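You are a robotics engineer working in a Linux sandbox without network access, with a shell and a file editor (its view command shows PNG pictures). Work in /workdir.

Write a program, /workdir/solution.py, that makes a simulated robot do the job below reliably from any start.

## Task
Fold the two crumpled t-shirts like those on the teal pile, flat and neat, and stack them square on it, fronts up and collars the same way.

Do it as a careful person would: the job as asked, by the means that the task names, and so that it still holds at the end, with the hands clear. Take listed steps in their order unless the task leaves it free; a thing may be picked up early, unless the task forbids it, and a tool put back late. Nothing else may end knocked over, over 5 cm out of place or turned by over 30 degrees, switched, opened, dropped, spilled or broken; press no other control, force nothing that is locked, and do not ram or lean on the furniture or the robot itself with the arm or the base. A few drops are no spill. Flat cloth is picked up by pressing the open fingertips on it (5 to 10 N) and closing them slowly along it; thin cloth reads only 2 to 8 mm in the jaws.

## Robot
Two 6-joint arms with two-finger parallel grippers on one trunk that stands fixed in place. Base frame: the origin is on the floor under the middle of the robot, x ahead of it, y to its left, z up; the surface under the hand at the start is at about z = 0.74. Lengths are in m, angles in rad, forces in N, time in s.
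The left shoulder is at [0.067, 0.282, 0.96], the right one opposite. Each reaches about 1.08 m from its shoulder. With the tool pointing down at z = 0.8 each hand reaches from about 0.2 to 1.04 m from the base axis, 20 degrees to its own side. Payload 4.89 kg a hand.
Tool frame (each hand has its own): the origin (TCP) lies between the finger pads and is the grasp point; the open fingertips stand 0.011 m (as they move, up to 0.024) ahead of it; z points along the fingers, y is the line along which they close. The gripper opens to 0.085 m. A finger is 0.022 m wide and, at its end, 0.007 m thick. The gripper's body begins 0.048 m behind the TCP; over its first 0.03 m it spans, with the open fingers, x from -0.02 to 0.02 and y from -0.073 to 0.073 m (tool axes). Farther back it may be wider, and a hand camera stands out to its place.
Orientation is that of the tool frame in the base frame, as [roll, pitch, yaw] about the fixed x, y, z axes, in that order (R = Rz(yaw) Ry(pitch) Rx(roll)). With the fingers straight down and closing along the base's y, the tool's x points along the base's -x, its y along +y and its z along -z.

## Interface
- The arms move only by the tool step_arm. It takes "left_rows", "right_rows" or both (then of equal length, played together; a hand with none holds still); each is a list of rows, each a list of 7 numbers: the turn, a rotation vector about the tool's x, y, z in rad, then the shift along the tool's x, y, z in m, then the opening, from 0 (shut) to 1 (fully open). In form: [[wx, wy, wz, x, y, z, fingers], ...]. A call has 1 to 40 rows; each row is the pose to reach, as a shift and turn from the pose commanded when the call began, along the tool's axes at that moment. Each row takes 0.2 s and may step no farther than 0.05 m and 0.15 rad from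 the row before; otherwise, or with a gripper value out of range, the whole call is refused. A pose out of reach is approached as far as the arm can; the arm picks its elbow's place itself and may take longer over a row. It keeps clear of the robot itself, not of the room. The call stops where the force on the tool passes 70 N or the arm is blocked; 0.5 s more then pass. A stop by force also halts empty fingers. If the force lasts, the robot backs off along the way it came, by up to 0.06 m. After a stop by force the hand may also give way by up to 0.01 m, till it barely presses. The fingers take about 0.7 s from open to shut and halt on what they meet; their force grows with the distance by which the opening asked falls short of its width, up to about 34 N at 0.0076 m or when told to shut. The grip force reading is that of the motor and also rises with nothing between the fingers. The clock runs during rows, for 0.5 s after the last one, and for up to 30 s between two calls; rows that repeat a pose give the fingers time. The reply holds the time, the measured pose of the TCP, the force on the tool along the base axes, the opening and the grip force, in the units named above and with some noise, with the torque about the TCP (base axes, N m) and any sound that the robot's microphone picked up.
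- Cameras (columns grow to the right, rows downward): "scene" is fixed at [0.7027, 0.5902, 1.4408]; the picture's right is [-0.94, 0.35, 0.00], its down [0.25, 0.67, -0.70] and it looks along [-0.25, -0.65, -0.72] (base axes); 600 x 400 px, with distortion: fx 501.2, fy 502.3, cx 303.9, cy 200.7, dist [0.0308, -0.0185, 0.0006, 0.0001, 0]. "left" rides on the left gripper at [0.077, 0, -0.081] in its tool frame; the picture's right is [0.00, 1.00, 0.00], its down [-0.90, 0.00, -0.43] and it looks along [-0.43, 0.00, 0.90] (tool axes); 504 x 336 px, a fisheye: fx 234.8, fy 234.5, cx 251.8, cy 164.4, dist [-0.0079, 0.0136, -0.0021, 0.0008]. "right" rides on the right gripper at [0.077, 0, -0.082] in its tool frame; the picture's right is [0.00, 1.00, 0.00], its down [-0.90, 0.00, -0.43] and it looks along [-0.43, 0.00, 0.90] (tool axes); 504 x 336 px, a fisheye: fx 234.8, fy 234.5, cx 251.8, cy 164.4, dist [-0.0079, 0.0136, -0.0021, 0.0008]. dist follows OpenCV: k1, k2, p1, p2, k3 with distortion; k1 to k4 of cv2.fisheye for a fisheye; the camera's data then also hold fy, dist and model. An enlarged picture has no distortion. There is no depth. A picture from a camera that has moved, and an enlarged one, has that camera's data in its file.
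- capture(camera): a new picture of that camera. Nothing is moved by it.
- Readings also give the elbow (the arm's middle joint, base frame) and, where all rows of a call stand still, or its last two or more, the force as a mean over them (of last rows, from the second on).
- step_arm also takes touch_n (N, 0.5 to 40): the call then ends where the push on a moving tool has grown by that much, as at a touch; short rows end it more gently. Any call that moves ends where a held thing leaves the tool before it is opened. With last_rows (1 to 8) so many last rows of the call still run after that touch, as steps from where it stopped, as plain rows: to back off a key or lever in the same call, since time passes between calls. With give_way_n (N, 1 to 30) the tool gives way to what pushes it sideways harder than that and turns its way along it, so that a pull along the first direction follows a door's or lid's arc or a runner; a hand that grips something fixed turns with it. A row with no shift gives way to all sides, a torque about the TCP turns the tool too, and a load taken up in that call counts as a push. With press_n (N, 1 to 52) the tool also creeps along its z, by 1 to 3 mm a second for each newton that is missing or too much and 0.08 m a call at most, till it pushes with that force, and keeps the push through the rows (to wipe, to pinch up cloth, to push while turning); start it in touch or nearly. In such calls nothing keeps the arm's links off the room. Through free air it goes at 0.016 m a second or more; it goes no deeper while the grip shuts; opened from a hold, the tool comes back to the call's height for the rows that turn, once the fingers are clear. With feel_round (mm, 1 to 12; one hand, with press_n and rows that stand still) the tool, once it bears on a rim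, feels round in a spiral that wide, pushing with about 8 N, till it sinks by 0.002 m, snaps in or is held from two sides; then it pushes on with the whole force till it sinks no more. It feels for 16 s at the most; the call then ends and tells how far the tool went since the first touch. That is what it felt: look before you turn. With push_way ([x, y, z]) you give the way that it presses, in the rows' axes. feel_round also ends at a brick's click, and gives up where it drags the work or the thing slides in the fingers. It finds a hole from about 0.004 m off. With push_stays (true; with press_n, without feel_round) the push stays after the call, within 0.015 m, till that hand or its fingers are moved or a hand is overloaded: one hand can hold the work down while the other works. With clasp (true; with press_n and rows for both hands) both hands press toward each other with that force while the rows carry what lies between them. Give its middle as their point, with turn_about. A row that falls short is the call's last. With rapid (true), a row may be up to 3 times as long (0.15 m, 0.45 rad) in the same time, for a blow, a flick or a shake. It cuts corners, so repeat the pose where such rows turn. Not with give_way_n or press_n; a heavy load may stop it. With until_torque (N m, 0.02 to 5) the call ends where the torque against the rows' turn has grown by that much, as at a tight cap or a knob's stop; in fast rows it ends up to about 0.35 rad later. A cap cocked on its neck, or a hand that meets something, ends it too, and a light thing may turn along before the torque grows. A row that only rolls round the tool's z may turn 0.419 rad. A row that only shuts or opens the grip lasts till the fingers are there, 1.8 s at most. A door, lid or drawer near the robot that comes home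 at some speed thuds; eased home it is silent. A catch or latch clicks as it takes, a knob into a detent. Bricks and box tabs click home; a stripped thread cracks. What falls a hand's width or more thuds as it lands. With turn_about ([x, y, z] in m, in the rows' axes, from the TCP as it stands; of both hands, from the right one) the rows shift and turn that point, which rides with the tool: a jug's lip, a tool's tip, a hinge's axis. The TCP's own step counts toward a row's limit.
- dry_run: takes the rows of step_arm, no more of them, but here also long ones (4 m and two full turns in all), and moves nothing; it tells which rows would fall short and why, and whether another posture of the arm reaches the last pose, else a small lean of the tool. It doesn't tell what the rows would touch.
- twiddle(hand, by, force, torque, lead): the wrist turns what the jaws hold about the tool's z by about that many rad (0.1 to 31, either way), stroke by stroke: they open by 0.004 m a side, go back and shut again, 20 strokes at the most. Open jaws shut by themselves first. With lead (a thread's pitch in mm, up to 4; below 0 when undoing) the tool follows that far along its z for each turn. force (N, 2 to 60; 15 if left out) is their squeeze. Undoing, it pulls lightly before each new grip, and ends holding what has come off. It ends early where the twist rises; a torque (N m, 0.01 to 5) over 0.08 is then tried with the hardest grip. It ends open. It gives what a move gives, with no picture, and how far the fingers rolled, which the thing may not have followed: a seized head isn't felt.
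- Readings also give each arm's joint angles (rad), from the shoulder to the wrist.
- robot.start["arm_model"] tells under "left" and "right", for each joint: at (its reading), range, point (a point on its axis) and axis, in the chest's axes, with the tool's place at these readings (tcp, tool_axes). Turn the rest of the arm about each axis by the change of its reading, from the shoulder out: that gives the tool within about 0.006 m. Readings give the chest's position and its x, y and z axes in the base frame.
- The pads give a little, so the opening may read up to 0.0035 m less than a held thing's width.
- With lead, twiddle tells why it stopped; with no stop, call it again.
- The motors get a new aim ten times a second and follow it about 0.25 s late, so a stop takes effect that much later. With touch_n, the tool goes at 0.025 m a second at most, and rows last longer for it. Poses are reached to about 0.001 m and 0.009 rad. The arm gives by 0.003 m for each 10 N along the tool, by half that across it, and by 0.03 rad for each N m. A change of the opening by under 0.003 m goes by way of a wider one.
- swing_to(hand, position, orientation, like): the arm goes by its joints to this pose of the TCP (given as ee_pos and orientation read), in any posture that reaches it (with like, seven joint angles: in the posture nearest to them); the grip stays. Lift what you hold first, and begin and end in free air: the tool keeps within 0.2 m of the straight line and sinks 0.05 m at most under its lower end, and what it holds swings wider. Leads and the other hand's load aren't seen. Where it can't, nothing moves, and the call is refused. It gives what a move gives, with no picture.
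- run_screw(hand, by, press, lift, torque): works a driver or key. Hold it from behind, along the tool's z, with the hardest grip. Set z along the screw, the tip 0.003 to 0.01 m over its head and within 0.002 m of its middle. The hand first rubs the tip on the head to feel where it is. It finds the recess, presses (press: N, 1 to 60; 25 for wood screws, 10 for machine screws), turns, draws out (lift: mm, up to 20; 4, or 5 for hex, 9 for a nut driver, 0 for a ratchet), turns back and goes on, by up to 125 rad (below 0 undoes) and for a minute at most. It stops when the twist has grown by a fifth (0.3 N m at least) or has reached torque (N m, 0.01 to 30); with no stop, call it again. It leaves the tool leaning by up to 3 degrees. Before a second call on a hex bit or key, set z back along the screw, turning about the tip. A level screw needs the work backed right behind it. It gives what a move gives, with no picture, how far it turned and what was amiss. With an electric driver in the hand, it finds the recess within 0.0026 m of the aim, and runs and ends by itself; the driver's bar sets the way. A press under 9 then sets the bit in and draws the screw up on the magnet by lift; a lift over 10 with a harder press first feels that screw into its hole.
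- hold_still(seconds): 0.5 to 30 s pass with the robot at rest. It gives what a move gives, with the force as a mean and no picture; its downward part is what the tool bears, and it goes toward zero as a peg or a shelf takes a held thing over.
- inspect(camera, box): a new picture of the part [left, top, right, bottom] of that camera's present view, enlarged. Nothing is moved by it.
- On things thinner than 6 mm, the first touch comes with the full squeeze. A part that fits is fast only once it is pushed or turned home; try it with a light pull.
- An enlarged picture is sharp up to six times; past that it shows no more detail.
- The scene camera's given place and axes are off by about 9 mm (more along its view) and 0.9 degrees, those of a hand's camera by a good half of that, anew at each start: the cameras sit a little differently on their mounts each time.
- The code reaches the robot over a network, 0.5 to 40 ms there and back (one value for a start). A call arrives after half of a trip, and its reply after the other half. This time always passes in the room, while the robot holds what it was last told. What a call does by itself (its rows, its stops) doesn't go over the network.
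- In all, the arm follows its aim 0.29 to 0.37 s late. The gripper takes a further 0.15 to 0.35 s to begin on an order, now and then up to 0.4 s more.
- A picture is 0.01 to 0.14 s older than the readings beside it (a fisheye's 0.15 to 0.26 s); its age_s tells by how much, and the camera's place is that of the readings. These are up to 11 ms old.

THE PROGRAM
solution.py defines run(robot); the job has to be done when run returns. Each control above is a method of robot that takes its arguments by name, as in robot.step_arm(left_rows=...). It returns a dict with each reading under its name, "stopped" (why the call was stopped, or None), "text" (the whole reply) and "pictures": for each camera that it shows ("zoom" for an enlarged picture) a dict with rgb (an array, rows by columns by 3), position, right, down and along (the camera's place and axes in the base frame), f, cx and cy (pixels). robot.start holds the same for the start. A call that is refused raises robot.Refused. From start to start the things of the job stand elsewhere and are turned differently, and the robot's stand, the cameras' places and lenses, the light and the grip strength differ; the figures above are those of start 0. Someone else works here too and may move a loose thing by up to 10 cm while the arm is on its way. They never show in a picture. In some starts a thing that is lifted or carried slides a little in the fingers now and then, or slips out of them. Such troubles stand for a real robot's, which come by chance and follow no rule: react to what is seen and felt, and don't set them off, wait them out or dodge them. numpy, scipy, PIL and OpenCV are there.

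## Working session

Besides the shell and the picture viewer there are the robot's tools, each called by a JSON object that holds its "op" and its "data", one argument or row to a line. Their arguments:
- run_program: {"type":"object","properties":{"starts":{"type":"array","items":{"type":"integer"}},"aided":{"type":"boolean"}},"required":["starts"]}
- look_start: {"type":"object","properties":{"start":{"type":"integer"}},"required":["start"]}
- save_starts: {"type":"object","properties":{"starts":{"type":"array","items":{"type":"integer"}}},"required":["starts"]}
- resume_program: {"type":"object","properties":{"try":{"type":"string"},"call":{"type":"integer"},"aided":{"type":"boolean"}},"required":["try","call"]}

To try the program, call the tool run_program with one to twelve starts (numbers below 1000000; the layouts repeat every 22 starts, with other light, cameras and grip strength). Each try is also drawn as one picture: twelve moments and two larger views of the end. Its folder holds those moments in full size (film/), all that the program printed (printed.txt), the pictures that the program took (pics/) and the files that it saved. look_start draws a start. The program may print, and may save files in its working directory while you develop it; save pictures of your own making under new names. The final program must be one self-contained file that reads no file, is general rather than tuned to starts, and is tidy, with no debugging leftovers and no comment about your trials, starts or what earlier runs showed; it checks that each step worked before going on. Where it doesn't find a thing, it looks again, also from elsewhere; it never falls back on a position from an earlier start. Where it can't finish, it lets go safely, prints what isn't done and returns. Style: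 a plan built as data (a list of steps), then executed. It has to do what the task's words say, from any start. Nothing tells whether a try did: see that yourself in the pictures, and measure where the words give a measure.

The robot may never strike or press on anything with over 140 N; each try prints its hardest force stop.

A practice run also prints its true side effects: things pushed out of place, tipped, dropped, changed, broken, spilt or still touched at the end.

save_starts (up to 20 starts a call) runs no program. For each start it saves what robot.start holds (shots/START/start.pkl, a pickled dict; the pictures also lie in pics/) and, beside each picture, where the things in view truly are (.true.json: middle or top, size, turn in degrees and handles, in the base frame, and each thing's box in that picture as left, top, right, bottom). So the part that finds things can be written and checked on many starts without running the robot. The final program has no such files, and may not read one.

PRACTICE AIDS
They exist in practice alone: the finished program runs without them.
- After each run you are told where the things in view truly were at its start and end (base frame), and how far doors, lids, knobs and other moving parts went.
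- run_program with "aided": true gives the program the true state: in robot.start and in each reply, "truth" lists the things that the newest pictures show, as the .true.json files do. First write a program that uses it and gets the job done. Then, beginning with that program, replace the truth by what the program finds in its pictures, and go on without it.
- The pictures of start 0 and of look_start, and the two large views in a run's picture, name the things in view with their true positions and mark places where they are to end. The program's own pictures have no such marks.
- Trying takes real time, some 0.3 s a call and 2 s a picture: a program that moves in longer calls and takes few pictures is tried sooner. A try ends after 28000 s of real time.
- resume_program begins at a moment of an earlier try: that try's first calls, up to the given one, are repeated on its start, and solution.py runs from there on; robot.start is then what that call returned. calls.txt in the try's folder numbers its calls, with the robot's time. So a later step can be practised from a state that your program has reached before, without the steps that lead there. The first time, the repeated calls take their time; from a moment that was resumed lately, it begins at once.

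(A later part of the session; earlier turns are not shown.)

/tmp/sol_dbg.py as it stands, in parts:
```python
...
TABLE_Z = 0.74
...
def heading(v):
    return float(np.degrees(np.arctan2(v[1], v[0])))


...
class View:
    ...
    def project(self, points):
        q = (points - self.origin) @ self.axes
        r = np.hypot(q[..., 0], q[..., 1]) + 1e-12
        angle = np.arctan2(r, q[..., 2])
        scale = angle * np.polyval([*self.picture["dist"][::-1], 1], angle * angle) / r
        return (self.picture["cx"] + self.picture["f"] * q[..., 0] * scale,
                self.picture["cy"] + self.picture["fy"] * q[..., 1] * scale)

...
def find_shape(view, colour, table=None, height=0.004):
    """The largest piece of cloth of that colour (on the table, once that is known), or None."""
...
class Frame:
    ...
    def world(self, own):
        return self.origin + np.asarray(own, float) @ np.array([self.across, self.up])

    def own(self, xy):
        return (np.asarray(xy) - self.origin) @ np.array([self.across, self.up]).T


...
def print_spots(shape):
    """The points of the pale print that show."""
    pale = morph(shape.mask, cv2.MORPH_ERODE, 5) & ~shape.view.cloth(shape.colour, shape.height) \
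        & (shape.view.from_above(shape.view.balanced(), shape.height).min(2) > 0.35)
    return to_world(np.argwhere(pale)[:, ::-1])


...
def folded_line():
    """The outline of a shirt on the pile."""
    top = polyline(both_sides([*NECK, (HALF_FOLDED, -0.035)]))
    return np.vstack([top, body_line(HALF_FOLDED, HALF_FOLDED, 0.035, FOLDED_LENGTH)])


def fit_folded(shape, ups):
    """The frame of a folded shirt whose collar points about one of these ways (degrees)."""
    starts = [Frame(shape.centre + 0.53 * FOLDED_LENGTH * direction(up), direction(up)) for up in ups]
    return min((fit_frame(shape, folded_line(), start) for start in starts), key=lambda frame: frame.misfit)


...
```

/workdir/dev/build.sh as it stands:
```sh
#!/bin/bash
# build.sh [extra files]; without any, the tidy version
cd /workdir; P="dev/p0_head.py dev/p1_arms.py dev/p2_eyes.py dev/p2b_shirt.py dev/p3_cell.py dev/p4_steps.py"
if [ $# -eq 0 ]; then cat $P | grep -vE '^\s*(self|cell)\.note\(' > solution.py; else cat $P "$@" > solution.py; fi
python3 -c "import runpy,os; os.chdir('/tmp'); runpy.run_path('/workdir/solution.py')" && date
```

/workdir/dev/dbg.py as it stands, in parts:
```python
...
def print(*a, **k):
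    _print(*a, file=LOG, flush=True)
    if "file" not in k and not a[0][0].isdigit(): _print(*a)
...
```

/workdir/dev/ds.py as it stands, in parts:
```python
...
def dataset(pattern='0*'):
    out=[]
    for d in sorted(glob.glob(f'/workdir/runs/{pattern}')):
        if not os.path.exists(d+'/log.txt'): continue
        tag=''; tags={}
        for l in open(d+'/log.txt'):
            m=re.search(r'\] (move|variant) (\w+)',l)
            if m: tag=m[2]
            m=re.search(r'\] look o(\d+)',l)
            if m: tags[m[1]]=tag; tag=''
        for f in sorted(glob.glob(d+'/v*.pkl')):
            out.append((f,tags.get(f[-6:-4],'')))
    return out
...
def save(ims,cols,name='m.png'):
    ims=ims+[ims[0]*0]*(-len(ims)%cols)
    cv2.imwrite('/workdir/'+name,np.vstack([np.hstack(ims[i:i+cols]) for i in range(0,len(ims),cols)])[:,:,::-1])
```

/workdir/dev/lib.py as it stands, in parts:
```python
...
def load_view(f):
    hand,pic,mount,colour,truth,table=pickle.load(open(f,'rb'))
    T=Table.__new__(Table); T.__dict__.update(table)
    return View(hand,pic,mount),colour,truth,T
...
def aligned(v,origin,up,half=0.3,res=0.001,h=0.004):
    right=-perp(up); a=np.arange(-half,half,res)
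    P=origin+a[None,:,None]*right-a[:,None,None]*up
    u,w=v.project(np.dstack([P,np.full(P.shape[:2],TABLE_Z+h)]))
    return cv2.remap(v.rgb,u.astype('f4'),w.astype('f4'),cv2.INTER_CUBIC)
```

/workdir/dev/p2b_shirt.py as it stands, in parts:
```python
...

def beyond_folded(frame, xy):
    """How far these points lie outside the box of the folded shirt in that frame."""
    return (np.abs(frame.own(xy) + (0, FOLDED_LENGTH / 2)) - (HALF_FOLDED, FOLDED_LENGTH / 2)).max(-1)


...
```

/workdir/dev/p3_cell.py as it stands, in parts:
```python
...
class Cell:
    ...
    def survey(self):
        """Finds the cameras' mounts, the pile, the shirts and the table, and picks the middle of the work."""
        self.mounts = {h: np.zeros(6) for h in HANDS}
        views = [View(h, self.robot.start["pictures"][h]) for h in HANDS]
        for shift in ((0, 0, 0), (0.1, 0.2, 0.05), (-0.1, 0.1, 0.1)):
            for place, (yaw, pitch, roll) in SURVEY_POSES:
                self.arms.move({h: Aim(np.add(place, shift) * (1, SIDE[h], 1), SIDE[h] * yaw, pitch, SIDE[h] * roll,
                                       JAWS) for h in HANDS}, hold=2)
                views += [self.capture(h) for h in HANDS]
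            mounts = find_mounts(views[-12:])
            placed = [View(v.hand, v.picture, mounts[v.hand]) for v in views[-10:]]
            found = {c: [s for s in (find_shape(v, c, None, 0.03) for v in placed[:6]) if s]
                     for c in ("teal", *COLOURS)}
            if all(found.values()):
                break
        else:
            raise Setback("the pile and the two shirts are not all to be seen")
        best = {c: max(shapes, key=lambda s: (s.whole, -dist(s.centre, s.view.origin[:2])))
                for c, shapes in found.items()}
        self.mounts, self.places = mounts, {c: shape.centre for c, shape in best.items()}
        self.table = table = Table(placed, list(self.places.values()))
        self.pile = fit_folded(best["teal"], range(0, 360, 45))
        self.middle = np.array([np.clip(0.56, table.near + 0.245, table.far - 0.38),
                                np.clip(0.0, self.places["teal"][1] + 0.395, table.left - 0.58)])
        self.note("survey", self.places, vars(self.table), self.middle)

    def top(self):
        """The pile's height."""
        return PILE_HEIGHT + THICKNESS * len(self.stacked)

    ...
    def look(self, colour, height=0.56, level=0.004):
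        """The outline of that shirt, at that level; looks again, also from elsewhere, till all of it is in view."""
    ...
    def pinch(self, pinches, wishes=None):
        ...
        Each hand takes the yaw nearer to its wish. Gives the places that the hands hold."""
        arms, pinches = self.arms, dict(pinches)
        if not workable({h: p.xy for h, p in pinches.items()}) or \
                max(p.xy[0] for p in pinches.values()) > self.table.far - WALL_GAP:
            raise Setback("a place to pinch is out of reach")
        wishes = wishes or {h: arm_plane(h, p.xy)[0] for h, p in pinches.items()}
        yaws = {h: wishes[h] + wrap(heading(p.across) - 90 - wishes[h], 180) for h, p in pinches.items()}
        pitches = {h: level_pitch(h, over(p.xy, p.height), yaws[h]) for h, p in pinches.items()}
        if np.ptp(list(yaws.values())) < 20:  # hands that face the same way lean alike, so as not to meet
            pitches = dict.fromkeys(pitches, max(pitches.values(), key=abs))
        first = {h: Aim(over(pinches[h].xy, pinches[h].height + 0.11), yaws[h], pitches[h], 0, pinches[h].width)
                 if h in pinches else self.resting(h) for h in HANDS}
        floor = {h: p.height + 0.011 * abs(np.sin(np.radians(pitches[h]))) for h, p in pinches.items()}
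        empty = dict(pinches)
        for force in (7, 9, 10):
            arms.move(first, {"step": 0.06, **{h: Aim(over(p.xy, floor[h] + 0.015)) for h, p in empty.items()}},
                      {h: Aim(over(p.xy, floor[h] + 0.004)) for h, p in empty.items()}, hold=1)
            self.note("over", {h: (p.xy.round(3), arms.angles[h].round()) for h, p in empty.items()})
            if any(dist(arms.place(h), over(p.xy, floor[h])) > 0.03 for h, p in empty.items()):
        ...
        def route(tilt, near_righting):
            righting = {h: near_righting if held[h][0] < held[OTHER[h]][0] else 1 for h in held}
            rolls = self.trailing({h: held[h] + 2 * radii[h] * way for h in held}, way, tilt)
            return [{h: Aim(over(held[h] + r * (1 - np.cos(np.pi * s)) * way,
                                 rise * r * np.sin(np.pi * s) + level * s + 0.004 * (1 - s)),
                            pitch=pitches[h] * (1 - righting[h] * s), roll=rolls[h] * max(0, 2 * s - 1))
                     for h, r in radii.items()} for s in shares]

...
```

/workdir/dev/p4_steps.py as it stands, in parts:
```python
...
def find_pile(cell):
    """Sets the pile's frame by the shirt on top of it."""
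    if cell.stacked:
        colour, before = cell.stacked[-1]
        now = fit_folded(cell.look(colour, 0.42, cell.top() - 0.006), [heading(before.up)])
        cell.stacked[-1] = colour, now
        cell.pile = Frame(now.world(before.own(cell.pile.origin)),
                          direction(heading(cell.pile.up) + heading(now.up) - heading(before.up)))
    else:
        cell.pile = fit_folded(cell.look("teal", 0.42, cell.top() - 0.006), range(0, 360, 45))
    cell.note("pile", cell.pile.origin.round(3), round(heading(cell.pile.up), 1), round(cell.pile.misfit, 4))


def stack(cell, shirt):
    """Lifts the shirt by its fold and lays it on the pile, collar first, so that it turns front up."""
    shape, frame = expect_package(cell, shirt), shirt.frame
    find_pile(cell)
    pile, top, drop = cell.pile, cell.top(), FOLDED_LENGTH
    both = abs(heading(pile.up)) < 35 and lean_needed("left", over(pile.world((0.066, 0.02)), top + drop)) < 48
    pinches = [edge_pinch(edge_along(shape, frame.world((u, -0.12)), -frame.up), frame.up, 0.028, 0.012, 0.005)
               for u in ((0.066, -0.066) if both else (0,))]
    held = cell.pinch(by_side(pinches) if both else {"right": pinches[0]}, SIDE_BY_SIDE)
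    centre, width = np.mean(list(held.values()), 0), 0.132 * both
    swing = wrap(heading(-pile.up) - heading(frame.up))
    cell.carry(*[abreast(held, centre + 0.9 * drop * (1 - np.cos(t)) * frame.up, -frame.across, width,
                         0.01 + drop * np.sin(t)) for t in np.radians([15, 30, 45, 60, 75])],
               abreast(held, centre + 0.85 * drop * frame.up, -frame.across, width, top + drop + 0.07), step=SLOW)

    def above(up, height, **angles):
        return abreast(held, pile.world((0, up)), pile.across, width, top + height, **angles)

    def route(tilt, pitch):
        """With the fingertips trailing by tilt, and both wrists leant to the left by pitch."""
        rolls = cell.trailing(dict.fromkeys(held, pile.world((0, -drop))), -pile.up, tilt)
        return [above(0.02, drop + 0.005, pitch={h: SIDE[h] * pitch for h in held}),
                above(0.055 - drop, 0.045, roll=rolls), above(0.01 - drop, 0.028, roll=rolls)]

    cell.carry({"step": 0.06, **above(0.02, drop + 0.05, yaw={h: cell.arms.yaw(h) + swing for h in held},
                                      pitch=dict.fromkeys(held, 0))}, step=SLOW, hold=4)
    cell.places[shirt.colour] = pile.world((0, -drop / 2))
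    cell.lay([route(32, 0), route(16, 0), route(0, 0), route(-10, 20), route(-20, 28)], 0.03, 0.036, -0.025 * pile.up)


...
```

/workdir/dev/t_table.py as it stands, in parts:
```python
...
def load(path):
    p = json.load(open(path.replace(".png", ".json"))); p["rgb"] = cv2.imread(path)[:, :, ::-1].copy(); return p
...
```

{"op": "run_program", "data": {
  "starts": [3,5,10,13,14,18],
  "aided": true
}}

```text
start 3: the program ran to its end; ended at 6 s after 133 calls; force stops 0; side effects: none; picture: runs/018_start3/film.png
truly, at the start (base frame, m): orange t-shirt middle [0.516, 0.194, 0.774], its own corners (two of the hem, then the upper outer ends) [[0.437, 0.164, 0.742], [0.504, 0.195, 0.741], [0.58, 0.105, 0.741], [0.444, 0.245, 0.741]], the middle of its top edge [0.597, 0.191, 0.745], 18% lying open; green t-shirt middle [0.59, -0.167, 0.778], its own corners (two of the hem, then the upper outer ends) [[0.583, -0.213, 0.741], [0.565, -0.162, 0.742], [0.603, -0.081, 0.749], [0.641, -0.22, 0.741]], the middle of its top edge [0.576, -0.139, 0.813], 16% lying open; folded class t-shirt middle [0.38, -0.44, 0.771], turned -89.0 degrees; folded class t-shirt middle [0.39, -0.436, 0.75], turned -91.0 degrees
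truly, at the end (base frame, m): orange t-shirt middle [0.516, 0.194, 0.774], its own corners (two of the hem, then the upper outer ends) [[0.437, 0.164, 0.742], [0.504, 0.195, 0.741], [0.58, 0.105, 0.741], [0.444, 0.245, 0.741]], the middle of its top edge [0.597, 0.191, 0.745], 18% lying open; green t-shirt middle [0.59, -0.167, 0.778], its own corners (two of the hem, then the upper outer ends) [[0.583, -0.213, 0.741], [0.565, -0.162, 0.742], [0.603, -0.081, 0.749], [0.641, -0.22, 0.741]], the middle of its top edge [0.576, -0.139, 0.813], 16% lying open; folded class t-shirt middle [0.38, -0.44, 0.771], turned -89.0 degrees; folded class t-shirt middle [0.39, -0.436, 0.75], turned -91.0 degrees

start 5: the program ran to its end; ended at 6 s after 148 calls; force stops 0; side effects: none; picture: runs/018_start5/film.png
truly, at the start (base frame, m): orange t-shirt middle [0.583, 0.074, 0.774], its own corners (two of the hem, then the upper outer ends) [[0.499, 0.078, 0.742], [0.572, 0.08, 0.741], [0.607, -0.033, 0.741], [0.537, 0.149, 0.741]], the middle of its top edge [0.657, 0.04, 0.745], 18% lying open; green t-shirt middle [0.495, -0.251, 0.778], its own corners (two of the hem, then the upper outer ends) [[0.477, -0.294, 0.741], [0.472, -0.241, 0.742], [0.528, -0.171, 0.749], [0.532, -0.314, 0.741]], the middle of its top edge [0.488, -0.22, 0.813], 17% lying open
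truly, at the end (base frame, m): orange t-shirt middle [0.583, 0.074, 0.774], its own corners (two of the hem, then the upper outer ends) [[0.499, 0.078, 0.742], [0.572, 0.08, 0.741], [0.607, -0.033, 0.741], [0.537, 0.149, 0.741]], the middle of its top edge [0.657, 0.04, 0.745], 18% lying open; green t-shirt middle [0.495, -0.251, 0.778], its own corners (two of the hem, then the upper outer ends) [[0.477, -0.294, 0.741], [0.472, -0.241, 0.742], [0.528, -0.171, 0.749], [0.532, -0.314, 0.741]], the middle of its top edge [0.488, -0.22, 0.813], 17% lying open

start 10: the program ran to its end; ended at 5 s after 144 calls; force stops 0; side effects: none; picture: runs/018_start10/film.png
truly, at the start (base frame, m): orange t-shirt middle [0.595, 0.28, 0.774], its own corners (two of the hem, then the upper outer ends) [[0.513, 0.302, 0.742], [0.585, 0.288, 0.741], [0.595, 0.171, 0.741], [0.566, 0.364, 0.741]], the middle of its top edge [0.66, 0.231, 0.745], 18% lying open; green t-shirt middle [0.49, -0.066, 0.779], its own corners (two of the hem, then the upper outer ends) [[0.467, -0.107, 0.741], [0.468, -0.054, 0.742], [0.531, 0.009, 0.749], [0.519, -0.134, 0.741]], the middle of its top edge [0.486, -0.035, 0.813], 17% lying open; folded class t-shirt middle [0.38, -0.34, 0.771], turned -89.0 degrees
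truly, at the end (base frame, m): orange t-shirt middle [0.595, 0.28, 0.774], its own corners (two of the hem, then the upper outer ends) [[0.513, 0.302, 0.742], [0.585, 0.288, 0.741], [0.595, 0.171, 0.741], [0.566, 0.364, 0.741]], the middle of its top edge [0.66, 0.231, 0.745], 18% lying open; green t-shirt middle [0.49, -0.066, 0.779], its own corners (two of the hem, then the upper outer ends) [[0.467, -0.107, 0.741], [0.468, -0.054, 0.742], [0.531, 0.009, 0.749], [0.519, -0.134, 0.741]], the middle of its top edge [0.486, -0.035, 0.813], 17% lying open; folded class t-shirt middle [0.38, -0.34, 0.771], turned -89.0 degrees

start 13: the program ran to its end; ended at 9 s after 143 calls; force stops 0; side effects: none; picture: runs/018_start13/film.png
truly, at the start (base frame, m): orange t-shirt middle [0.78, 0.391, 0.774], its own corners (two of the hem, then the upper outer ends) [[0.706, 0.349, 0.742], [0.767, 0.39, 0.741], [0.857, 0.313, 0.741], [0.7, 0.43, 0.741]], the middle of its top edge [0.86, 0.402, 0.745], 19% lying open; green t-shirt middle [0.805, 0.034, 0.779], its own corners (two of the hem, then the upper outer ends) [[0.817, -0.011, 0.741], [0.78, 0.028, 0.742], [0.782, 0.117, 0.749], [0.873, 0.005, 0.741]], the middle of its top edge [0.78, 0.053, 0.813], 17% lying open; folded class t-shirt middle [0.58, -0.24, 0.771], turned -89.0 degrees; folded class t-shirt middle [0.59, -0.236, 0.75], turned -91.0 degrees
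truly, at the end (base frame, m): orange t-shirt middle [0.78, 0.391, 0.774], its own corners (two of the hem, then the upper outer ends) [[0.706, 0.349, 0.742], [0.767, 0.39, 0.741], [0.857, 0.313, 0.741], [0.7, 0.43, 0.741]], the middle of its top edge [0.86, 0.402, 0.745], 19% lying open; green t-shirt middle [0.805, 0.034, 0.779], its own corners (two of the hem, then the upper outer ends) [[0.817, -0.011, 0.741], [0.78, 0.028, 0.742], [0.782, 0.117, 0.749], [0.873, 0.005, 0.741]], the middle of its top edge [0.78, 0.053, 0.813], 17% lying open; folded class t-shirt middle [0.58, -0.24, 0.771], turned -89.0 degrees; folded class t-shirt middle [0.59, -0.236, 0.75], turned -91.0 degrees

start 14: the program ran to its end; ended at 5 s after 140 calls; force stops 0; side effects: none; picture: runs/018_start14/film.png
truly, at the start (base frame, m): orange t-shirt middle [0.794, 0.023, 0.774], its own corners (two of the hem, then the upper outer ends) [[0.709, 0.022, 0.742], [0.782, 0.028, 0.741], [0.823, -0.083, 0.741], [0.744, 0.096, 0.741]], the middle of its top edge [0.869, -0.008, 0.745], 19% lying open; green t-shirt middle [0.879, -0.287, 0.778], its own corners (two of the hem, then the upper outer ends) [[0.858, -0.329, 0.741], [0.856, -0.276, 0.742], [0.917, -0.21, 0.749], [0.911, -0.353, 0.741]], the middle of its top edge [0.873, -0.256, 0.813], 17% lying open; folded class t-shirt middle [0.68, -0.539, 0.771], turned -89.0 degrees; folded class t-shirt middle [0.69, -0.535, 0.75], turned -91.0 degrees
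truly, at the end (base frame, m): orange t-shirt middle [0.794, 0.023, 0.774], its own corners (two of the hem, then the upper outer ends) [[0.709, 0.022, 0.742], [0.782, 0.028, 0.741], [0.823, -0.083, 0.741], [0.744, 0.096, 0.741]], the middle of its top edge [0.869, -0.008, 0.745], 19% lying open; green t-shirt middle [0.879, -0.287, 0.778], its own corners (two of the hem, then the upper outer ends) [[0.858, -0.329, 0.741], [0.856, -0.276, 0.742], [0.917, -0.21, 0.749], [0.911, -0.353, 0.741]], the middle of its top edge [0.873, -0.256, 0.813], 17% lying open; folded class t-shirt middle [0.68, -0.539, 0.771], turned -89.0 degrees; folded class t-shirt middle [0.69, -0.535, 0.75], turned -91.0 degrees

start 18: the program ran to its end; ended at 6 s after 140 calls; force stops 0; side effects: none; picture: runs/018_start18/film.png
truly, at the start (base frame, m): orange t-shirt middle [0.862, 0.294, 0.774], its own corners (two of the hem, then the upper outer ends) [[0.779, 0.311, 0.742], [0.852, 0.301, 0.741], [0.869, 0.185, 0.741], [0.828, 0.376, 0.741]], the middle of its top edge [0.93, 0.249, 0.745], 18% lying open; green t-shirt middle [0.897, -0.099, 0.778], its own corners (two of the hem, then the upper outer ends) [[0.893, -0.145, 0.741], [0.871, -0.096, 0.742], [0.904, -0.013, 0.749], [0.951, -0.148, 0.741]], the middle of its top edge [0.88, -0.072, 0.813], 17% lying open; folded class t-shirt middle [0.68, -0.34, 0.771], turned -89.0 degrees; folded class t-shirt middle [0.69, -0.336, 0.75], turned -91.0 degrees
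truly, at the end (base frame, m): orange t-shirt middle [0.862, 0.294, 0.774], its own corners (two of the hem, then the upper outer ends) [[0.779, 0.311, 0.742], [0.852, 0.301, 0.741], [0.869, 0.185, 0.741], [0.828, 0.376, 0.741]], the middle of its top edge [0.93, 0.249, 0.745], 18% lying open; green t-shirt middle [0.897, -0.099, 0.778], its own corners (two of the hem, then the upper outer ends) [[0.893, -0.145, 0.741], [0.871, -0.096, 0.742], [0.904, -0.013, 0.749], [0.951, -0.148, 0.741]], the middle of its top edge [0.88, -0.072, 0.813], 17% lying open; folded class t-shirt middle [0.68, -0.34, 0.771], turned -89.0 degrees; folded class t-shirt middle [0.69, -0.336, 0.75], turned -91.0 degrees
```

```bash
cd /workdir; cat > dev/orc_show.py <<'E'
import sys,glob
for f in sorted(glob.glob(f'runs/{sys.argv[1]}*/log.txt')):
    o=''
    for l in open(f):
        l=l.rstrip()
        if l.startswith('right'): continue
        if not l.startswith(' '): o+='\n'+l+' '
        elif 'BAD' in l or 'SETB' in l: o+='\n'+l[:150]+'\n'
        else: o+=' '+(l.split()[-1] if 'stack' not in l else 's'+l.split()[-1])
    print(o,end='')
E
python3 dev/orc_show.py 018
```

```text
0.38 -0.54 [0.503 0.   ]  0 0 0 0 0 0 s4 s4
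0.48 -0.49 [0.56 0.  ]  0 0 0 0 0 0 s2 s2
0.38 -0.24 [0.503 0.155]  0 0 0 0
   BAD up-1 side-1 10 right hand would fall short: row 7 (row 7: the arm would meet the other arm; short by 0.007 m and 0.0 rad; another posture of th
 0 0 s0 s0
0.53 -0.39 [0.58  0.005]  0 0 0 0 0 0 s1 s1
0.58 -0.39 [0.63  0.005]  0 0 0 0 0 0 s0 s0
0.68 -0.24 [0.73  0.155]  0 3
   BAD up1 side-1 11 right hand would fall short: row 12 (row 12: the arm would meet the other arm; short by 0.003 m and 0.0 rad; another posture of t
 0 3
   BAD up-1 side-1 10 left hand would fall short: row 7 (row 7: the arm would meet the other arm; short by 0.094 m and 0.105 rad; another posture of t
 3 0 s0 s0
0.53 -0.49 [0.58 0.  ]  0 0 0 0 0 0 s1 s1
0.58 -0.24 [0.63  0.155]  0 0 0 0 0 0 s0 s0
0.43 -0.54 [0.553 0.   ]  0 0 0 0 0 0 s3 s3
0.38 -0.44 [0.503 0.   ]  0 0 0 0 0 0 s4 s4
0.68 -0.54 [0.73 0.  ]  0 0 0 0 0 0 s0 s0
0.48 -0.59 [0.56 0.  ]  0 0 0 0 0 0 s0 s0
0.48 -0.34 [0.56  0.055]  0 0 0 0 0 0 s0
   BAD stack0 13 left hand would fall short: row 14 (row 14: the arm would meet the other arm; short by 0.012 m and 0.0 rad; another posture of the ar
 s1
0.63 -0.59 [0.68 0.  ]  0 0 0 0 0 0 s0 s0
0.68 -0.34 [0.73  0.055]  0 0 0 0
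   BAD up-1 side-1 10 left hand would fall short: row 7, 8 (row 7: the arm would meet the other arm; short by 0.008 m and 0.0 rad; another posture of 
 0 0 s0 s0
0.48 -0.44 [0.56 0.  ]  0 0 0 0 0 0 s2 s2
0.38 -0.34 [0.503 0.055]  0 0 0 0 0 0 s3 s3
0.43 -0.44 [0.553 0.   ]  0 0 0 0 0 0 s3 s3
```

```bash
cd /workdir && python3 - <<'E'
p='dev/p3_cell.py'; s=open(p).read()
s=s.replace('''        if np.ptp(list(yaws.values())) < 20:  # hands that face the same way lean alike, so as not to meet
            pitches = dict.fromkeys(pitches, max(pitches.values(), key=abs))
''','''        if np.ptp(list(yaws.values())) < 20:  # of hands that face the same way, the near one leans off the far one
            pitches[min(pinches, key=lambda h: pinches[h].xy[0])] = max(pitches.values(), key=abs)
''')
open(p,'w').write(s)
p='dev/p4_steps.py'; s=open(p).read()
s=s.replace("[route(32, 0), route(16, 0), route(0, 0), route(-10, 20), route(-20, 28)]","[route(20, 0), route(0, 0), route(-10, 20), route(-20, 28)]")
open(p,'w').write(s)
E
dev/build.sh dev/dbg.py; for a in "1 0" "18 180" "13 0"; do python3 dev/h.py $a 2>&1 | tail -3; done
cat > /tmp/p.py <<'E'
exec(open('/workdir/dev/ds.py').read())
for f in sorted(glob.glob('/workdir/runs/0[01]*/v*.pkl')):
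    if pickle.load(open(f,'rb'))[3]!='teal': continue
    v,col,t,T=load_view(f); s=find_shape(v,'teal',None,0.036)
    print(f[14:],[(round(heading(fr.up)),round(fr.misfit,4)) for fr in (fit_folded(s,[u]) for u in (0,180))])
E
python3 /tmp/p.py; dev/build.sh dev/orc3.py
```

```text
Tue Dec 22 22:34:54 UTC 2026
    s.tex = ortho(s.queue[1], *s.B, 0.75)
                  ~~~~~~~^^^
IndexError: list index out of range
the green shirt lies 6 mm and -1 degrees off the pile, and juts out by -5 mm
done
mock time 100
the green shirt lies 3 mm and -1 degrees off the pile, and juts out by -7 mm
done
mock time 110
007_start0/v09.pkl [(2, 0.003), (-179, 0.0038)]
007_start1/v15.pkl [(1, 0.0028), (-178, 0.0037)]
013_start0/v14.pkl [(1, 0.0029), (-178, 0.0038)]
013_start13/v23.pkl [(1, 0.0032), (-179, 0.004)]
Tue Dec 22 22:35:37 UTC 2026
```

{"op": "run_program", "data": {
  "starts": [3,13,14],
  "aided": true
}}

```text
start 3: the program ran to its end; ended at 5 s after 132 calls; force stops 0; side effects: none; picture: runs/019_start3/film.png
truly, at the start (base frame, m): orange t-shirt middle [0.516, 0.194, 0.774], its own corners (two of the hem, then the upper outer ends) [[0.437, 0.164, 0.742], [0.504, 0.195, 0.741], [0.58, 0.105, 0.741], [0.444, 0.245, 0.741]], the middle of its top edge [0.597, 0.191, 0.745], 18% lying open; green t-shirt middle [0.59, -0.167, 0.778], its own corners (two of the hem, then the upper outer ends) [[0.583, -0.213, 0.741], [0.565, -0.162, 0.742], [0.603, -0.081, 0.749], [0.641, -0.22, 0.741]], the middle of its top edge [0.576, -0.139, 0.813], 16% lying open; folded class t-shirt middle [0.38, -0.44, 0.771], turned -89.0 degrees; folded class t-shirt middle [0.39, -0.436, 0.75], turned -91.0 degrees
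truly, at the end (base frame, m): orange t-shirt middle [0.516, 0.194, 0.774], its own corners (two of the hem, then the upper outer ends) [[0.437, 0.164, 0.742], [0.504, 0.195, 0.741], [0.58, 0.105, 0.741], [0.444, 0.245, 0.741]], the middle of its top edge [0.597, 0.191, 0.745], 18% lying open; green t-shirt middle [0.59, -0.167, 0.778], its own corners (two of the hem, then the upper outer ends) [[0.583, -0.213, 0.741], [0.565, -0.162, 0.742], [0.603, -0.081, 0.749], [0.641, -0.22, 0.741]], the middle of its top edge [0.576, -0.139, 0.813], 16% lying open; folded class t-shirt middle [0.38, -0.44, 0.771], turned -89.0 degrees; folded class t-shirt middle [0.39, -0.436, 0.75], turned -91.0 degrees

start 13: the program ran to its end; ended at 9 s after 141 calls; force stops 0; side effects: none; picture: runs/019_start13/film.png
truly, at the start (base frame, m): orange t-shirt middle [0.78, 0.391, 0.774], its own corners (two of the hem, then the upper outer ends) [[0.706, 0.349, 0.742], [0.767, 0.39, 0.741], [0.857, 0.313, 0.741], [0.7, 0.43, 0.741]], the middle of its top edge [0.86, 0.402, 0.745], 19% lying open; green t-shirt middle [0.805, 0.034, 0.779], its own corners (two of the hem, then the upper outer ends) [[0.817, -0.011, 0.741], [0.78, 0.028, 0.742], [0.782, 0.117, 0.749], [0.873, 0.005, 0.741]], the middle of its top edge [0.78, 0.053, 0.813], 17% lying open; folded class t-shirt middle [0.58, -0.24, 0.771], turned -89.0 degrees; folded class t-shirt middle [0.59, -0.236, 0.75], turned -91.0 degrees
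truly, at the end (base frame, m): orange t-shirt middle [0.78, 0.391, 0.774], its own corners (two of the hem, then the upper outer ends) [[0.706, 0.349, 0.742], [0.767, 0.39, 0.741], [0.857, 0.313, 0.741], [0.7, 0.43, 0.741]], the middle of its top edge [0.86, 0.402, 0.745], 19% lying open; green t-shirt middle [0.805, 0.034, 0.779], its own corners (two of the hem, then the upper outer ends) [[0.817, -0.011, 0.741], [0.78, 0.028, 0.742], [0.782, 0.117, 0.749], [0.873, 0.005, 0.741]], the middle of its top edge [0.78, 0.053, 0.813], 17% lying open; folded class t-shirt middle [0.58, -0.24, 0.771], turned -89.0 degrees; folded class t-shirt middle [0.59, -0.236, 0.75], turned -91.0 degrees

start 14: the program ran to its end; ended at 4 s after 138 calls; force stops 0; side effects: none; picture: runs/019_start14/film.png
truly, at the start (base frame, m): orange t-shirt middle [0.794, 0.023, 0.774], its own corners (two of the hem, then the upper outer ends) [[0.709, 0.022, 0.742], [0.782, 0.028, 0.741], [0.823, -0.083, 0.741], [0.744, 0.096, 0.741]], the middle of its top edge [0.869, -0.008, 0.745], 19% lying open; green t-shirt middle [0.879, -0.287, 0.778], its own corners (two of the hem, then the upper outer ends) [[0.858, -0.329, 0.741], [0.856, -0.276, 0.742], [0.917, -0.21, 0.749], [0.911, -0.353, 0.741]], the middle of its top edge [0.873, -0.256, 0.813], 17% lying open; folded class t-shirt middle [0.68, -0.539, 0.771], turned -89.0 degrees; folded class t-shirt middle [0.69, -0.535, 0.75], turned -91.0 degrees
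truly, at the end (base frame, m): orange t-shirt middle [0.794, 0.023, 0.774], its own corners (two of the hem, then the upper outer ends) [[0.709, 0.022, 0.742], [0.782, 0.028, 0.741], [0.823, -0.083, 0.741], [0.744, 0.096, 0.741]], the middle of its top edge [0.869, -0.008, 0.745], 19% lying open; green t-shirt middle [0.879, -0.287, 0.778], its own corners (two of the hem, then the upper outer ends) [[0.858, -0.329, 0.741], [0.856, -0.276, 0.742], [0.917, -0.21, 0.749], [0.911, -0.353, 0.741]], the middle of its top edge [0.873, -0.256, 0.813], 17% lying open; folded class t-shirt middle [0.68, -0.539, 0.771], turned -89.0 degrees; folded class t-shirt middle [0.69, -0.535, 0.75], turned -91.0 degrees
```

```bash
cd /workdir; python3 dev/orc_show.py 019; dev/build.sh dev/dbg.py
```

```text
0.53 -0.39 [0.58  0.005]  0 0 0 0 0 0 s0 s0
0.58 -0.39 [0.63  0.005]  0 0 0 0 0 0 s0 s0
0.68 -0.24 [0.73  0.155]  0 3
   BAD up1 side-1 11 right hand would fall short: row 12 (row 12: the arm would meet the other arm; short by 0.003 m and 0.0 rad; another posture of t
 0 3
   BAD up-1 side-1 10 left hand would fall short: row 7 (row 7: the arm would meet the other arm; short by 0.031 m and 0.0 rad; another posture of the
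 3
   BAD up-1 side-1 11 left hand would fall short: row 7 (row 7: the arm would meet the other arm; short by 0.008 m and 0.017 rad; another posture of t
 0 s0 s0
0.53 -0.49 [0.58 0.  ]  0 0 0 0 0 0 s1 s1
0.58 -0.24 [0.63  0.155]  0 0 0 0 0 0 s0 s0
0.43 -0.54 [0.553 0.   ]  0 0 0 0 0 0 s2 s2
0.48 -0.34 [0.56  0.055]  0 0 0 0 0 0 s0 s0
0.63 -0.59 [0.68 0.  ]  0 0 0 0 0 0 s0 s0
0.68 -0.34 [0.73  0.055]  0 0 0 0 0 0 s0 s0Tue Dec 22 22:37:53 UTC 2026
```

```bash
cd /workdir; cat > /tmp/p.py <<'E'
exec(open('/workdir/dev/ds.py').read())
ims=[]
for f in sorted(glob.glob('/workdir/runs/0[01]*/v*.pkl')):
    if pickle.load(open(f,'rb'))[3]!='teal': continue
    v,col,t,T=load_view(f); s=find_shape(v,'teal',None,0.036)
    s.height=0.036
    px=440; half=0.15; k=half/px*2
    u,w=np.meshgrid(np.arange(px),np.arange(px))
    xy=np.dstack([s.centre[0]+(px/2-w)*k,s.centre[1]+(px/2-u)*k,np.full(u.shape,TABLE_Z+0.036)])
    a,b=s.view.project(xy); im=cv2.remap(s.view.rgb,a.astype('f4'),b.astype('f4'),cv2.INTER_CUBIC)
    P=lambda q:(int(px/2-(q[1]-s.centre[1])/k),int(px/2-(q[0]-s.centre[0])/k))
    fr=fit_folded(s,[0])
    for q in fr.world(folded_line()): cv2.circle(im,P(q),1,(255,0,0),-1)
    for q in s.outline: cv2.circle(im,P(q),0,(255,255,0),-1)
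    sp=print_spots(s); print(f[14:],len(sp),fr.own(sp.mean(0)).round(3) if len(sp) else None, fr.own(s.centre).round(3))
    ims.append(im)
save(ims,4)
E
python3 /tmp/p.py; cat dev/lib.py
```

```text
007_start0/v09.pkl 1732 [ 0.001 -0.159] [-0.    -0.116]
007_start1/v15.pkl 1782 [ 0.001 -0.16 ] [-0.    -0.116]
013_start0/v14.pkl 1748 [ 0.001 -0.159] [-0.    -0.116]
013_start13/v23.pkl 1725 [ 0.    -0.159] [-0.    -0.116]
import sys,glob,json,time,pickle,os
for _f in sorted(glob.glob('/workdir/dev/p[0-9]*.py')): exec(compile(open(_f).read(),_f,'exec'))
np.set_printoptions(precision=3,suppress=True,linewidth=170)
def load_view(f):
    hand,pic,mount,colour,truth,table=pickle.load(open(f,'rb'))
    T=Table.__new__(Table); T.__dict__.update(table)
    return View(hand,pic,mount),colour,truth,T
def load_shape(f,level=0.004):
    v,c,t,T=load_view(f); return find_shape(v,c,T,level),t
def aligned(v,origin,up,half=0.3,res=0.001,h=0.004):
    right=-perp(up); a=np.arange(-half,half,res)
    P=origin+a[None,:,None]*right-a[:,None,None]*up
    u,w=v.project(np.dstack([P,np.full(P.shape[:2],TABLE_Z+h)]))
    return cv2.remap(v.rgb,u.astype('f4'),w.astype('f4'),cv2.INTER_CUBIC)
```

View /workdir/m.png

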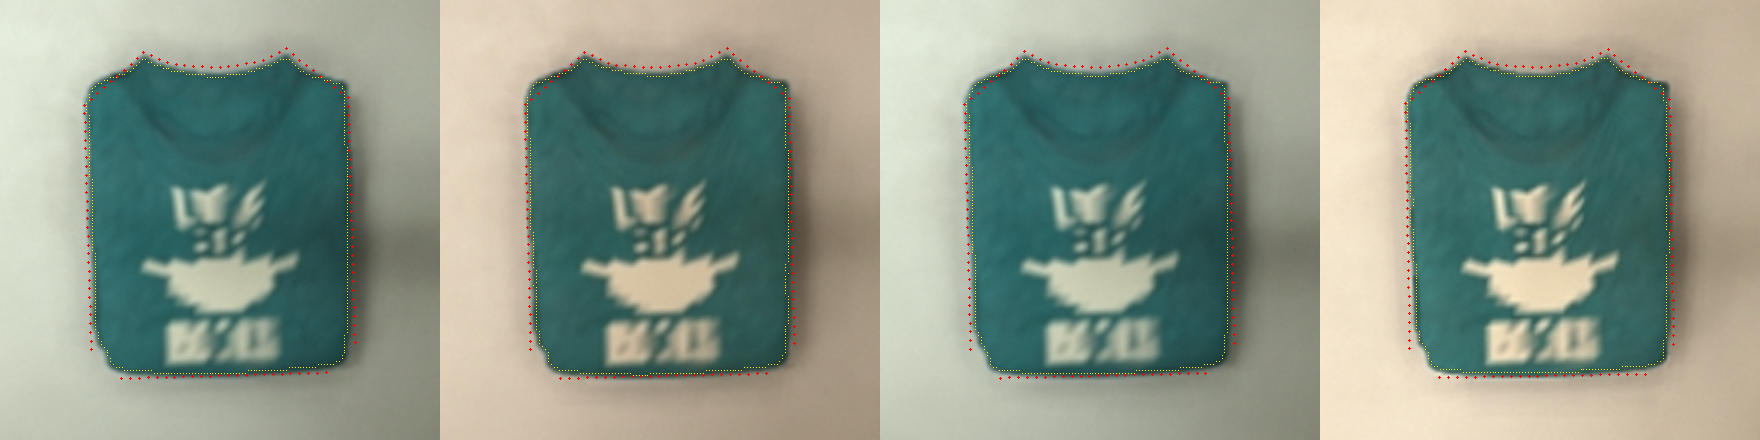

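```bash
cd /workdir && python3 - <<'E'
p='dev/p2b_shirt.py'; s=open(p).read()
s=s.replace('''def beyond_folded(''','''def fit_pile(shape):
    """The frame of the pile's top shirt, whose print lies away from the collar."""
    spots = print_spots(shape)
    return fit_folded(shape, [heading(shape.centre - spots.mean(0))] if len(spots) > 300 else range(0, 360, 45))


def beyond_folded(''')
open(p,'w').write(s)
p='dev/p3_cell.py'; s=open(p).read()
s=s.replace('fit_folded(best["teal"], range(0, 360, 45))','fit_pile(best["teal"])').replace('self.note("survey", self.places, vars(self.table), self.middle)','self.note("survey", self.places, vars(self.table), self.middle, self.pile.origin, heading(self.pile.up))')
open(p,'w').write(s)
p='dev/p4_steps.py'; s=open(p).read()
s=s.replace('fit_folded(cell.look("teal", 0.42, cell.top() - 0.006), range(0, 360, 45))','fit_pile(cell.look("teal", 0.42, cell.top() - 0.006))')
open(p,'w').write(s)
E
dev/build.sh dev/dbg.py; for a in "14 180" "5 0" "9 0"; do python3 dev/h.py $a 2>&1 | tail -3; grep survey /tmp/mock/log.txt | cut -d'}' -f3 | cut -c1-80; done; dev/build.sh dev/dbg.py
```

```text
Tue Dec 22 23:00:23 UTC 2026
the green shirt lies 1 mm and 0 degrees off the pile, and juts out by -11 mm
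done
mock time 100
 [0.733 0.   ] [ 0.7915071  -0.51867261] -6.693800334743534  |l [0.59, 0.32, 0.3
the green shirt lies 3 mm and 0 degrees off the pile, and juts out by -9 mm
done
mock time 111
 [0.502 0.   ] [ 0.49489371 -0.53215192] 1.72200268932388  |l [0.59, 0.32, 0.34]
the green shirt lies 6 mm and 1 degrees off the pile, and juts out by -5 mm
done
mock time 111
 [0.679 0.   ] [ 0.74064741 -0.58338206] 1.0667448370405395  |l [0.59, 0.32, 0.3
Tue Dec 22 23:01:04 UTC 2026
```

{"op": "run_program", "data": {
  "starts": [23,25,27,35,36,40],
  "aided": true
}}

```text
start 23: the program ran to its end; ended at 365 s after 183 calls; force stops 0; side effects: none; picture: runs/020_start23/film.png
truly, at the start (base frame, m): orange t-shirt middle [0.619, 0.195, 0.774], its own corners (two of the hem, then the upper outer ends) [[0.538, 0.22, 0.742], [0.609, 0.203, 0.741], [0.615, 0.085, 0.741], [0.592, 0.279, 0.741]], the middle of its top edge [0.681, 0.144, 0.745], 18% lying open; green t-shirt middle [0.647, -0.168, 0.778], its own corners (two of the hem, then the upper outer ends) [[0.635, -0.214, 0.741], [0.622, -0.162, 0.742], [0.667, -0.085, 0.749], [0.693, -0.226, 0.741]], the middle of its top edge [0.635, -0.139, 0.813], 17% lying open; folded class t-shirt middle [0.48, -0.44, 0.771], turned -89.0 degrees; folded class t-shirt middle [0.49, -0.436, 0.75], turned -91.0 degrees
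truly, at the end (base frame, m): orange t-shirt middle [0.454, -0.443, 0.817], its own corners (two of the hem, then the upper outer ends) [[0.542, -0.393, 0.804], [0.545, -0.492, 0.803], [0.5, -0.5, 0.818], [0.476, -0.39, 0.819]], the middle of its top edge [0.554, -0.438, 0.789], 25% lying open; green t-shirt middle [0.448, -0.445, 0.793], its own corners (two of the hem, then the upper outer ends) [[0.545, -0.371, 0.787], [0.551, -0.526, 0.791], [0.475, -0.416, 0.804], [0.475, -0.492, 0.791]], the middle of its top edge [0.562, -0.45, 0.783], 30% lying open; folded class t-shirt middle [0.48, -0.44, 0.771], turned -89.0 degrees; folded class t-shirt middle [0.49, -0.436, 0.75], turned -91.0 degrees
the green shirt lies 16 mm and -3 degrees off the pile, and juts out by 23 mm
the orange shirt lies 18 mm and 0 degrees off the pile, and juts out by 17 mm
done

start 25: the program ran to its end; ended at 408 s after 204 calls; force stops 0; side effects: none; picture: runs/020_start25/film.png
truly, at the start (base frame, m): orange t-shirt middle [0.516, 0.194, 0.774], its own corners (two of the hem, then the upper outer ends) [[0.437, 0.164, 0.742], [0.504, 0.195, 0.741], [0.58, 0.105, 0.741], [0.444, 0.245, 0.741]], the middle of its top edge [0.597, 0.191, 0.745], 18% lying open; green t-shirt middle [0.59, -0.167, 0.778], its own corners (two of the hem, then the upper outer ends) [[0.583, -0.213, 0.741], [0.565, -0.162, 0.742], [0.603, -0.081, 0.749], [0.641, -0.22, 0.741]], the middle of its top edge [0.576, -0.139, 0.813], 16% lying open
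truly, at the end (base frame, m): orange t-shirt middle [0.349, -0.455, 0.815], its own corners (two of the hem, then the upper outer ends) [[0.441, -0.361, 0.808], [0.425, -0.561, 0.779], [0.366, -0.536, 0.814], [0.358, -0.381, 0.816]], the middle of its top edge [0.45, -0.466, 0.787], 28% lying open; green t-shirt middle [0.346, -0.445, 0.791], its own corners (two of the hem, then the upper outer ends) [[0.437, -0.33, 0.777], [0.406, -0.543, 0.742], [0.386, -0.529, 0.789], [0.363, -0.379, 0.797]], the middle of its top edge [0.465, -0.43, 0.783], 32% lying open; folded class t-shirt middle [0.38, -0.44, 0.771], turned -89.0 degrees; folded class t-shirt middle [0.39, -0.436, 0.75], turned -91.0 degrees
the green shirt lies 12 mm and 3 degrees off the pile, and juts out by 25 mm
setback: a hand did not get to the cloth
the orange shirt lies 23 mm and -7 degrees off the pile, and juts out by 32 mm
done

start 27: the program ran to its end; ended at 323 s after 165 calls; force stops 0; side effects: none; picture: runs/020_start27/film.png
truly, at the start (base frame, m): orange t-shirt middle [0.583, 0.074, 0.774], its own corners (two of the hem, then the upper outer ends) [[0.499, 0.078, 0.742], [0.572, 0.08, 0.741], [0.607, -0.033, 0.741], [0.537, 0.149, 0.741]], the middle of its top edge [0.657, 0.04, 0.745], 18% lying open; green t-shirt middle [0.495, -0.251, 0.778], its own corners (two of the hem, then the upper outer ends) [[0.477, -0.294, 0.741], [0.472, -0.241, 0.742], [0.528, -0.171, 0.749], [0.532, -0.314, 0.741]], the middle of its top edge [0.488, -0.22, 0.813], 17% lying open; folded class t-shirt middle [0.38, -0.54, 0.771], turned -89.0 degrees; folded class t-shirt middle [0.39, -0.535, 0.75], turned -91.0 degrees
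truly, at the end (base frame, m): orange t-shirt middle [0.351, -0.553, 0.813], its own corners (two of the hem, then the upper outer ends) [[0.435, -0.457, 0.799], [0.43, -0.669, 0.782], [0.428, -0.54, 0.801], [0.359, -0.574, 0.803]], the middle of its top edge [0.448, -0.556, 0.787], 29% lying open; green t-shirt middle [0.339, -0.552, 0.789], its own corners (two of the hem, then the upper outer ends) [[0.425, -0.503, 0.787], [0.416, -0.654, 0.743], [0.398, -0.532, 0.798], [0.371, -0.591, 0.789]], the middle of its top edge [0.446, -0.552, 0.783], 29% lying open; folded class t-shirt middle [0.38, -0.54, 0.771], turned -89.0 degrees; folded class t-shirt middle [0.39, -0.535, 0.75], turned -91.0 degrees
the green shirt lies 24 mm and -1 degrees off the pile, and juts out by 28 mm
the orange shirt lies 21 mm and -3 degrees off the pile, and juts out by 38 mm
done

start 35: the program ran to its end; ended at 361 s after 175 calls; force stops 0; side effects: none; picture: runs/020_start35/film.png
truly, at the start (base frame, m): orange t-shirt middle [0.78, 0.391, 0.774], its own corners (two of the hem, then the upper outer ends) [[0.706, 0.349, 0.742], [0.767, 0.39, 0.741], [0.857, 0.313, 0.741], [0.7, 0.43, 0.741]], the middle of its top edge [0.86, 0.402, 0.745], 19% lying open; green t-shirt middle [0.805, 0.034, 0.779], its own corners (two of the hem, then the upper outer ends) [[0.817, -0.011, 0.741], [0.78, 0.028, 0.742], [0.782, 0.117, 0.749], [0.873, 0.005, 0.741]], the middle of its top edge [0.78, 0.053, 0.813], 17% lying open; folded class t-shirt middle [0.58, -0.24, 0.771], turned -89.0 degrees; folded class t-shirt middle [0.59, -0.236, 0.75], turned -91.0 degrees
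truly, at the end (base frame, m): orange t-shirt middle [0.555, -0.239, 0.816], its own corners (two of the hem, then the upper outer ends) [[0.659, -0.194, 0.799], [0.662, -0.308, 0.802], [0.563, -0.208, 0.819], [0.572, -0.184, 0.811]], the middle of its top edge [0.66, -0.232, 0.801], 27% lying open; green t-shirt middle [0.558, -0.237, 0.793], its own corners (two of the hem, then the upper outer ends) [[0.66, -0.156, 0.792], [0.643, -0.278, 0.793], [0.595, -0.291, 0.8], [0.565, -0.177, 0.79]], the middle of its top edge [0.673, -0.232, 0.783], 28% lying open; folded class t-shirt middle [0.58, -0.24, 0.771], turned -89.0 degrees; folded class t-shirt middle [0.59, -0.236, 0.75], turned -91.0 degrees
the green shirt lies 9 mm and 2 degrees off the pile, and juts out by 12 mm
the orange shirt lies 16 mm and -0 degrees off the pile, and juts out by 15 mm
done

start 36: the program ran to its end; ended at 427 s after 204 calls; force stops 0; side effects: none; picture: runs/020_start36/film.png
truly, at the start (base frame, m): orange t-shirt middle [0.794, 0.022, 0.774], its own corners (two of the hem, then the upper outer ends) [[0.709, 0.022, 0.742], [0.782, 0.027, 0.741], [0.823, -0.083, 0.741], [0.744, 0.095, 0.741]], the middle of its top edge [0.869, -0.008, 0.745], 19% lying open; green t-shirt middle [0.879, -0.288, 0.778], its own corners (two of the hem, then the upper outer ends) [[0.858, -0.329, 0.741], [0.856, -0.276, 0.742], [0.917, -0.21, 0.749], [0.911, -0.354, 0.741]], the middle of its top edge [0.873, -0.257, 0.813], 17% lying open
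truly, at the end (base frame, m): orange t-shirt middle [0.675, -0.546, 0.824], its own corners (two of the hem, then the upper outer ends) [[0.767, -0.466, 0.819], [0.779, -0.58, 0.802], [0.788, -0.593, 0.783], [0.667, -0.502, 0.819]], the middle of its top edge [0.741, -0.563, 0.828], 26% lying open; green t-shirt middle [0.682, -0.542, 0.797], its own corners (two of the hem, then the upper outer ends) [[0.787, -0.469, 0.779], [0.77, -0.591, 0.786], [0.696, -0.587, 0.794], [0.81, -0.519, 0.773]], the middle of its top edge [0.755, -0.513, 0.786], 26% lying open; folded class t-shirt middle [0.68, -0.54, 0.771], turned -89.0 degrees
the green shirt lies 10 mm and 1 degrees off the pile, and juts out by 16 mm
setback: the cloth has slipped from a hand
setback: a hand did not get to the cloth
the orange shirt lies 6 mm and 6 degrees off the pile, and juts out by 11 mm
done

start 40: the program ran to its end; ended at 425 s after 206 calls; force stops 0; side effects: none; picture: runs/020_start40/film.png
truly, at the start (base frame, m): orange t-shirt middle [0.862, 0.294, 0.774], its own corners (two of the hem, then the upper outer ends) [[0.779, 0.311, 0.742], [0.852, 0.301, 0.741], [0.869, 0.185, 0.741], [0.828, 0.376, 0.741]], the middle of its top edge [0.93, 0.249, 0.745], 18% lying open; green t-shirt middle [0.897, -0.099, 0.778], its own corners (two of the hem, then the upper outer ends) [[0.893, -0.145, 0.741], [0.871, -0.096, 0.742], [0.904, -0.013, 0.749], [0.951, -0.148, 0.741]], the middle of its top edge [0.88, -0.072, 0.813], 17% lying open; folded class t-shirt middle [0.68, -0.34, 0.771], turned -89.0 degrees; folded class t-shirt middle [0.69, -0.336, 0.75], turned -91.0 degrees
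truly, at the end (base frame, m): orange t-shirt middle [0.668, -0.332, 0.814], its own corners (two of the hem, then the upper outer ends) [[0.771, -0.248, 0.792], [0.775, -0.41, 0.808], [0.692, -0.303, 0.812], [0.702, -0.235, 0.812]], the middle of its top edge [0.769, -0.355, 0.802], 30% lying open; green t-shirt middle [0.652, -0.335, 0.792], its own corners (two of the hem, then the upper outer ends) [[0.76, -0.235, 0.783], [0.776, -0.383, 0.791], [0.684, -0.368, 0.79], [0.661, -0.301, 0.787]], the middle of its top edge [0.753, -0.34, 0.789], 28% lying open; folded class t-shirt middle [0.68, -0.34, 0.771], turned -89.0 degrees; folded class t-shirt middle [0.69, -0.336, 0.75], turned -91.0 degrees
the green shirt lies 7 mm and 2 degrees off the pile, and juts out by 19 mm
the orange shirt lies 7 mm and -5 degrees off the pile, and juts out by 26 mm
done
```

```bash
cd /workdir; cp -r dev/p[0-9]*.py /tmp/; mkdir -p dev/v20 && cp dev/p[0-9]*.py dev/v20/; ls runs/020_start23 | tr '\n' ' '; ls runs/020_start23/film; cat > dev/stk.py <<'E'
# stk.py RUN : package, pile and stack views, one row a try
import sys; exec(open('/workdir/dev/ds.py').read())
rows=[]; px=330
for d in sorted(glob.glob(f'/workdir/runs/{sys.argv[1]}*')):
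    L=open(d+'/log.txt').read().split('\n'); last=None; ims=[]; seq=[]
    for l in L:
        m=re.search(r'\] look o(\d+)',l)
        if m: last=m[1]
        if re.search(r'\] package ',l): pk=last
        if re.search(r'\] stack ',l): seq+=[(pk,0.014),(last,0.06+0.024*(len(seq)>0))]
    for n,h in seq:
        v,col,t,T=load_view(f'{d}/v{n}.pkl'); s=find_shape(v,col,T,h)
        im=aligned(v,s.centre,X,0.165,0.001,h)[:px,:px].copy(); im=np.clip(im*(215/np.percentile(im,80)),0,255).astype('u1')
        cv2.putText(im,d[14:]+' v'+n,(2,11),0,0.4,(0,0,0),1); ims.append(im)
    rows+=(ims+[np.zeros((px,px,3),'u1')]*4)[:4]
save(rows,4) if len(rows)<=12 else save([r for k in range(0,len(rows)//4) for r in rows[4*k:4*k+4]],4*(2 if len(rows)>12 else 1))
E
python3 dev/stk.py 020
```

```text
c01.pkl c02.pkl c03.pkl c04.pkl c05.pkl c06.pkl c07.pkl c08.pkl c09.pkl c10.pkl c11.pkl c12.pkl c13.pkl c14.pkl c15.pkl c16.pkl c17.pkl c18.pkl c19.pkl c20.pkl c21.pkl c22.pkl c23.pkl c24.pkl c25.pkl calls.txt film film.png k01.png k02.png log.txt o01.png o02.png o03.png o04.png o05.png o06.png o07.png o08.png o09.png o10.png o11.png o12.png o13.png o14.png o15.png o16.png o17.png o18.png o19.png o20.png o21.png o22.png o23.png o24.png o25.png pics printed.txt solution.py v01.pkl v02.pkl v03.pkl v04.pkl v05.pkl v06.pkl v07.pkl v08.pkl v09.pkl v10.pkl v11.pkl v12.pkl v13.pkl v14.pkl v15.pkl v16.pkl v17.pkl v18.pkl v19.pkl v20.pkl v21.pkl v22.pkl v23.pkl v24.pkl v25.pkl 00_0s.png
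01_27s.png
02_57s.png
03_76s.png
04_96s.png
05_121s.png
06_147s.png
07_185s.png
08_219s.png
09_260s.png
10_327s.png
11_365s.png
```

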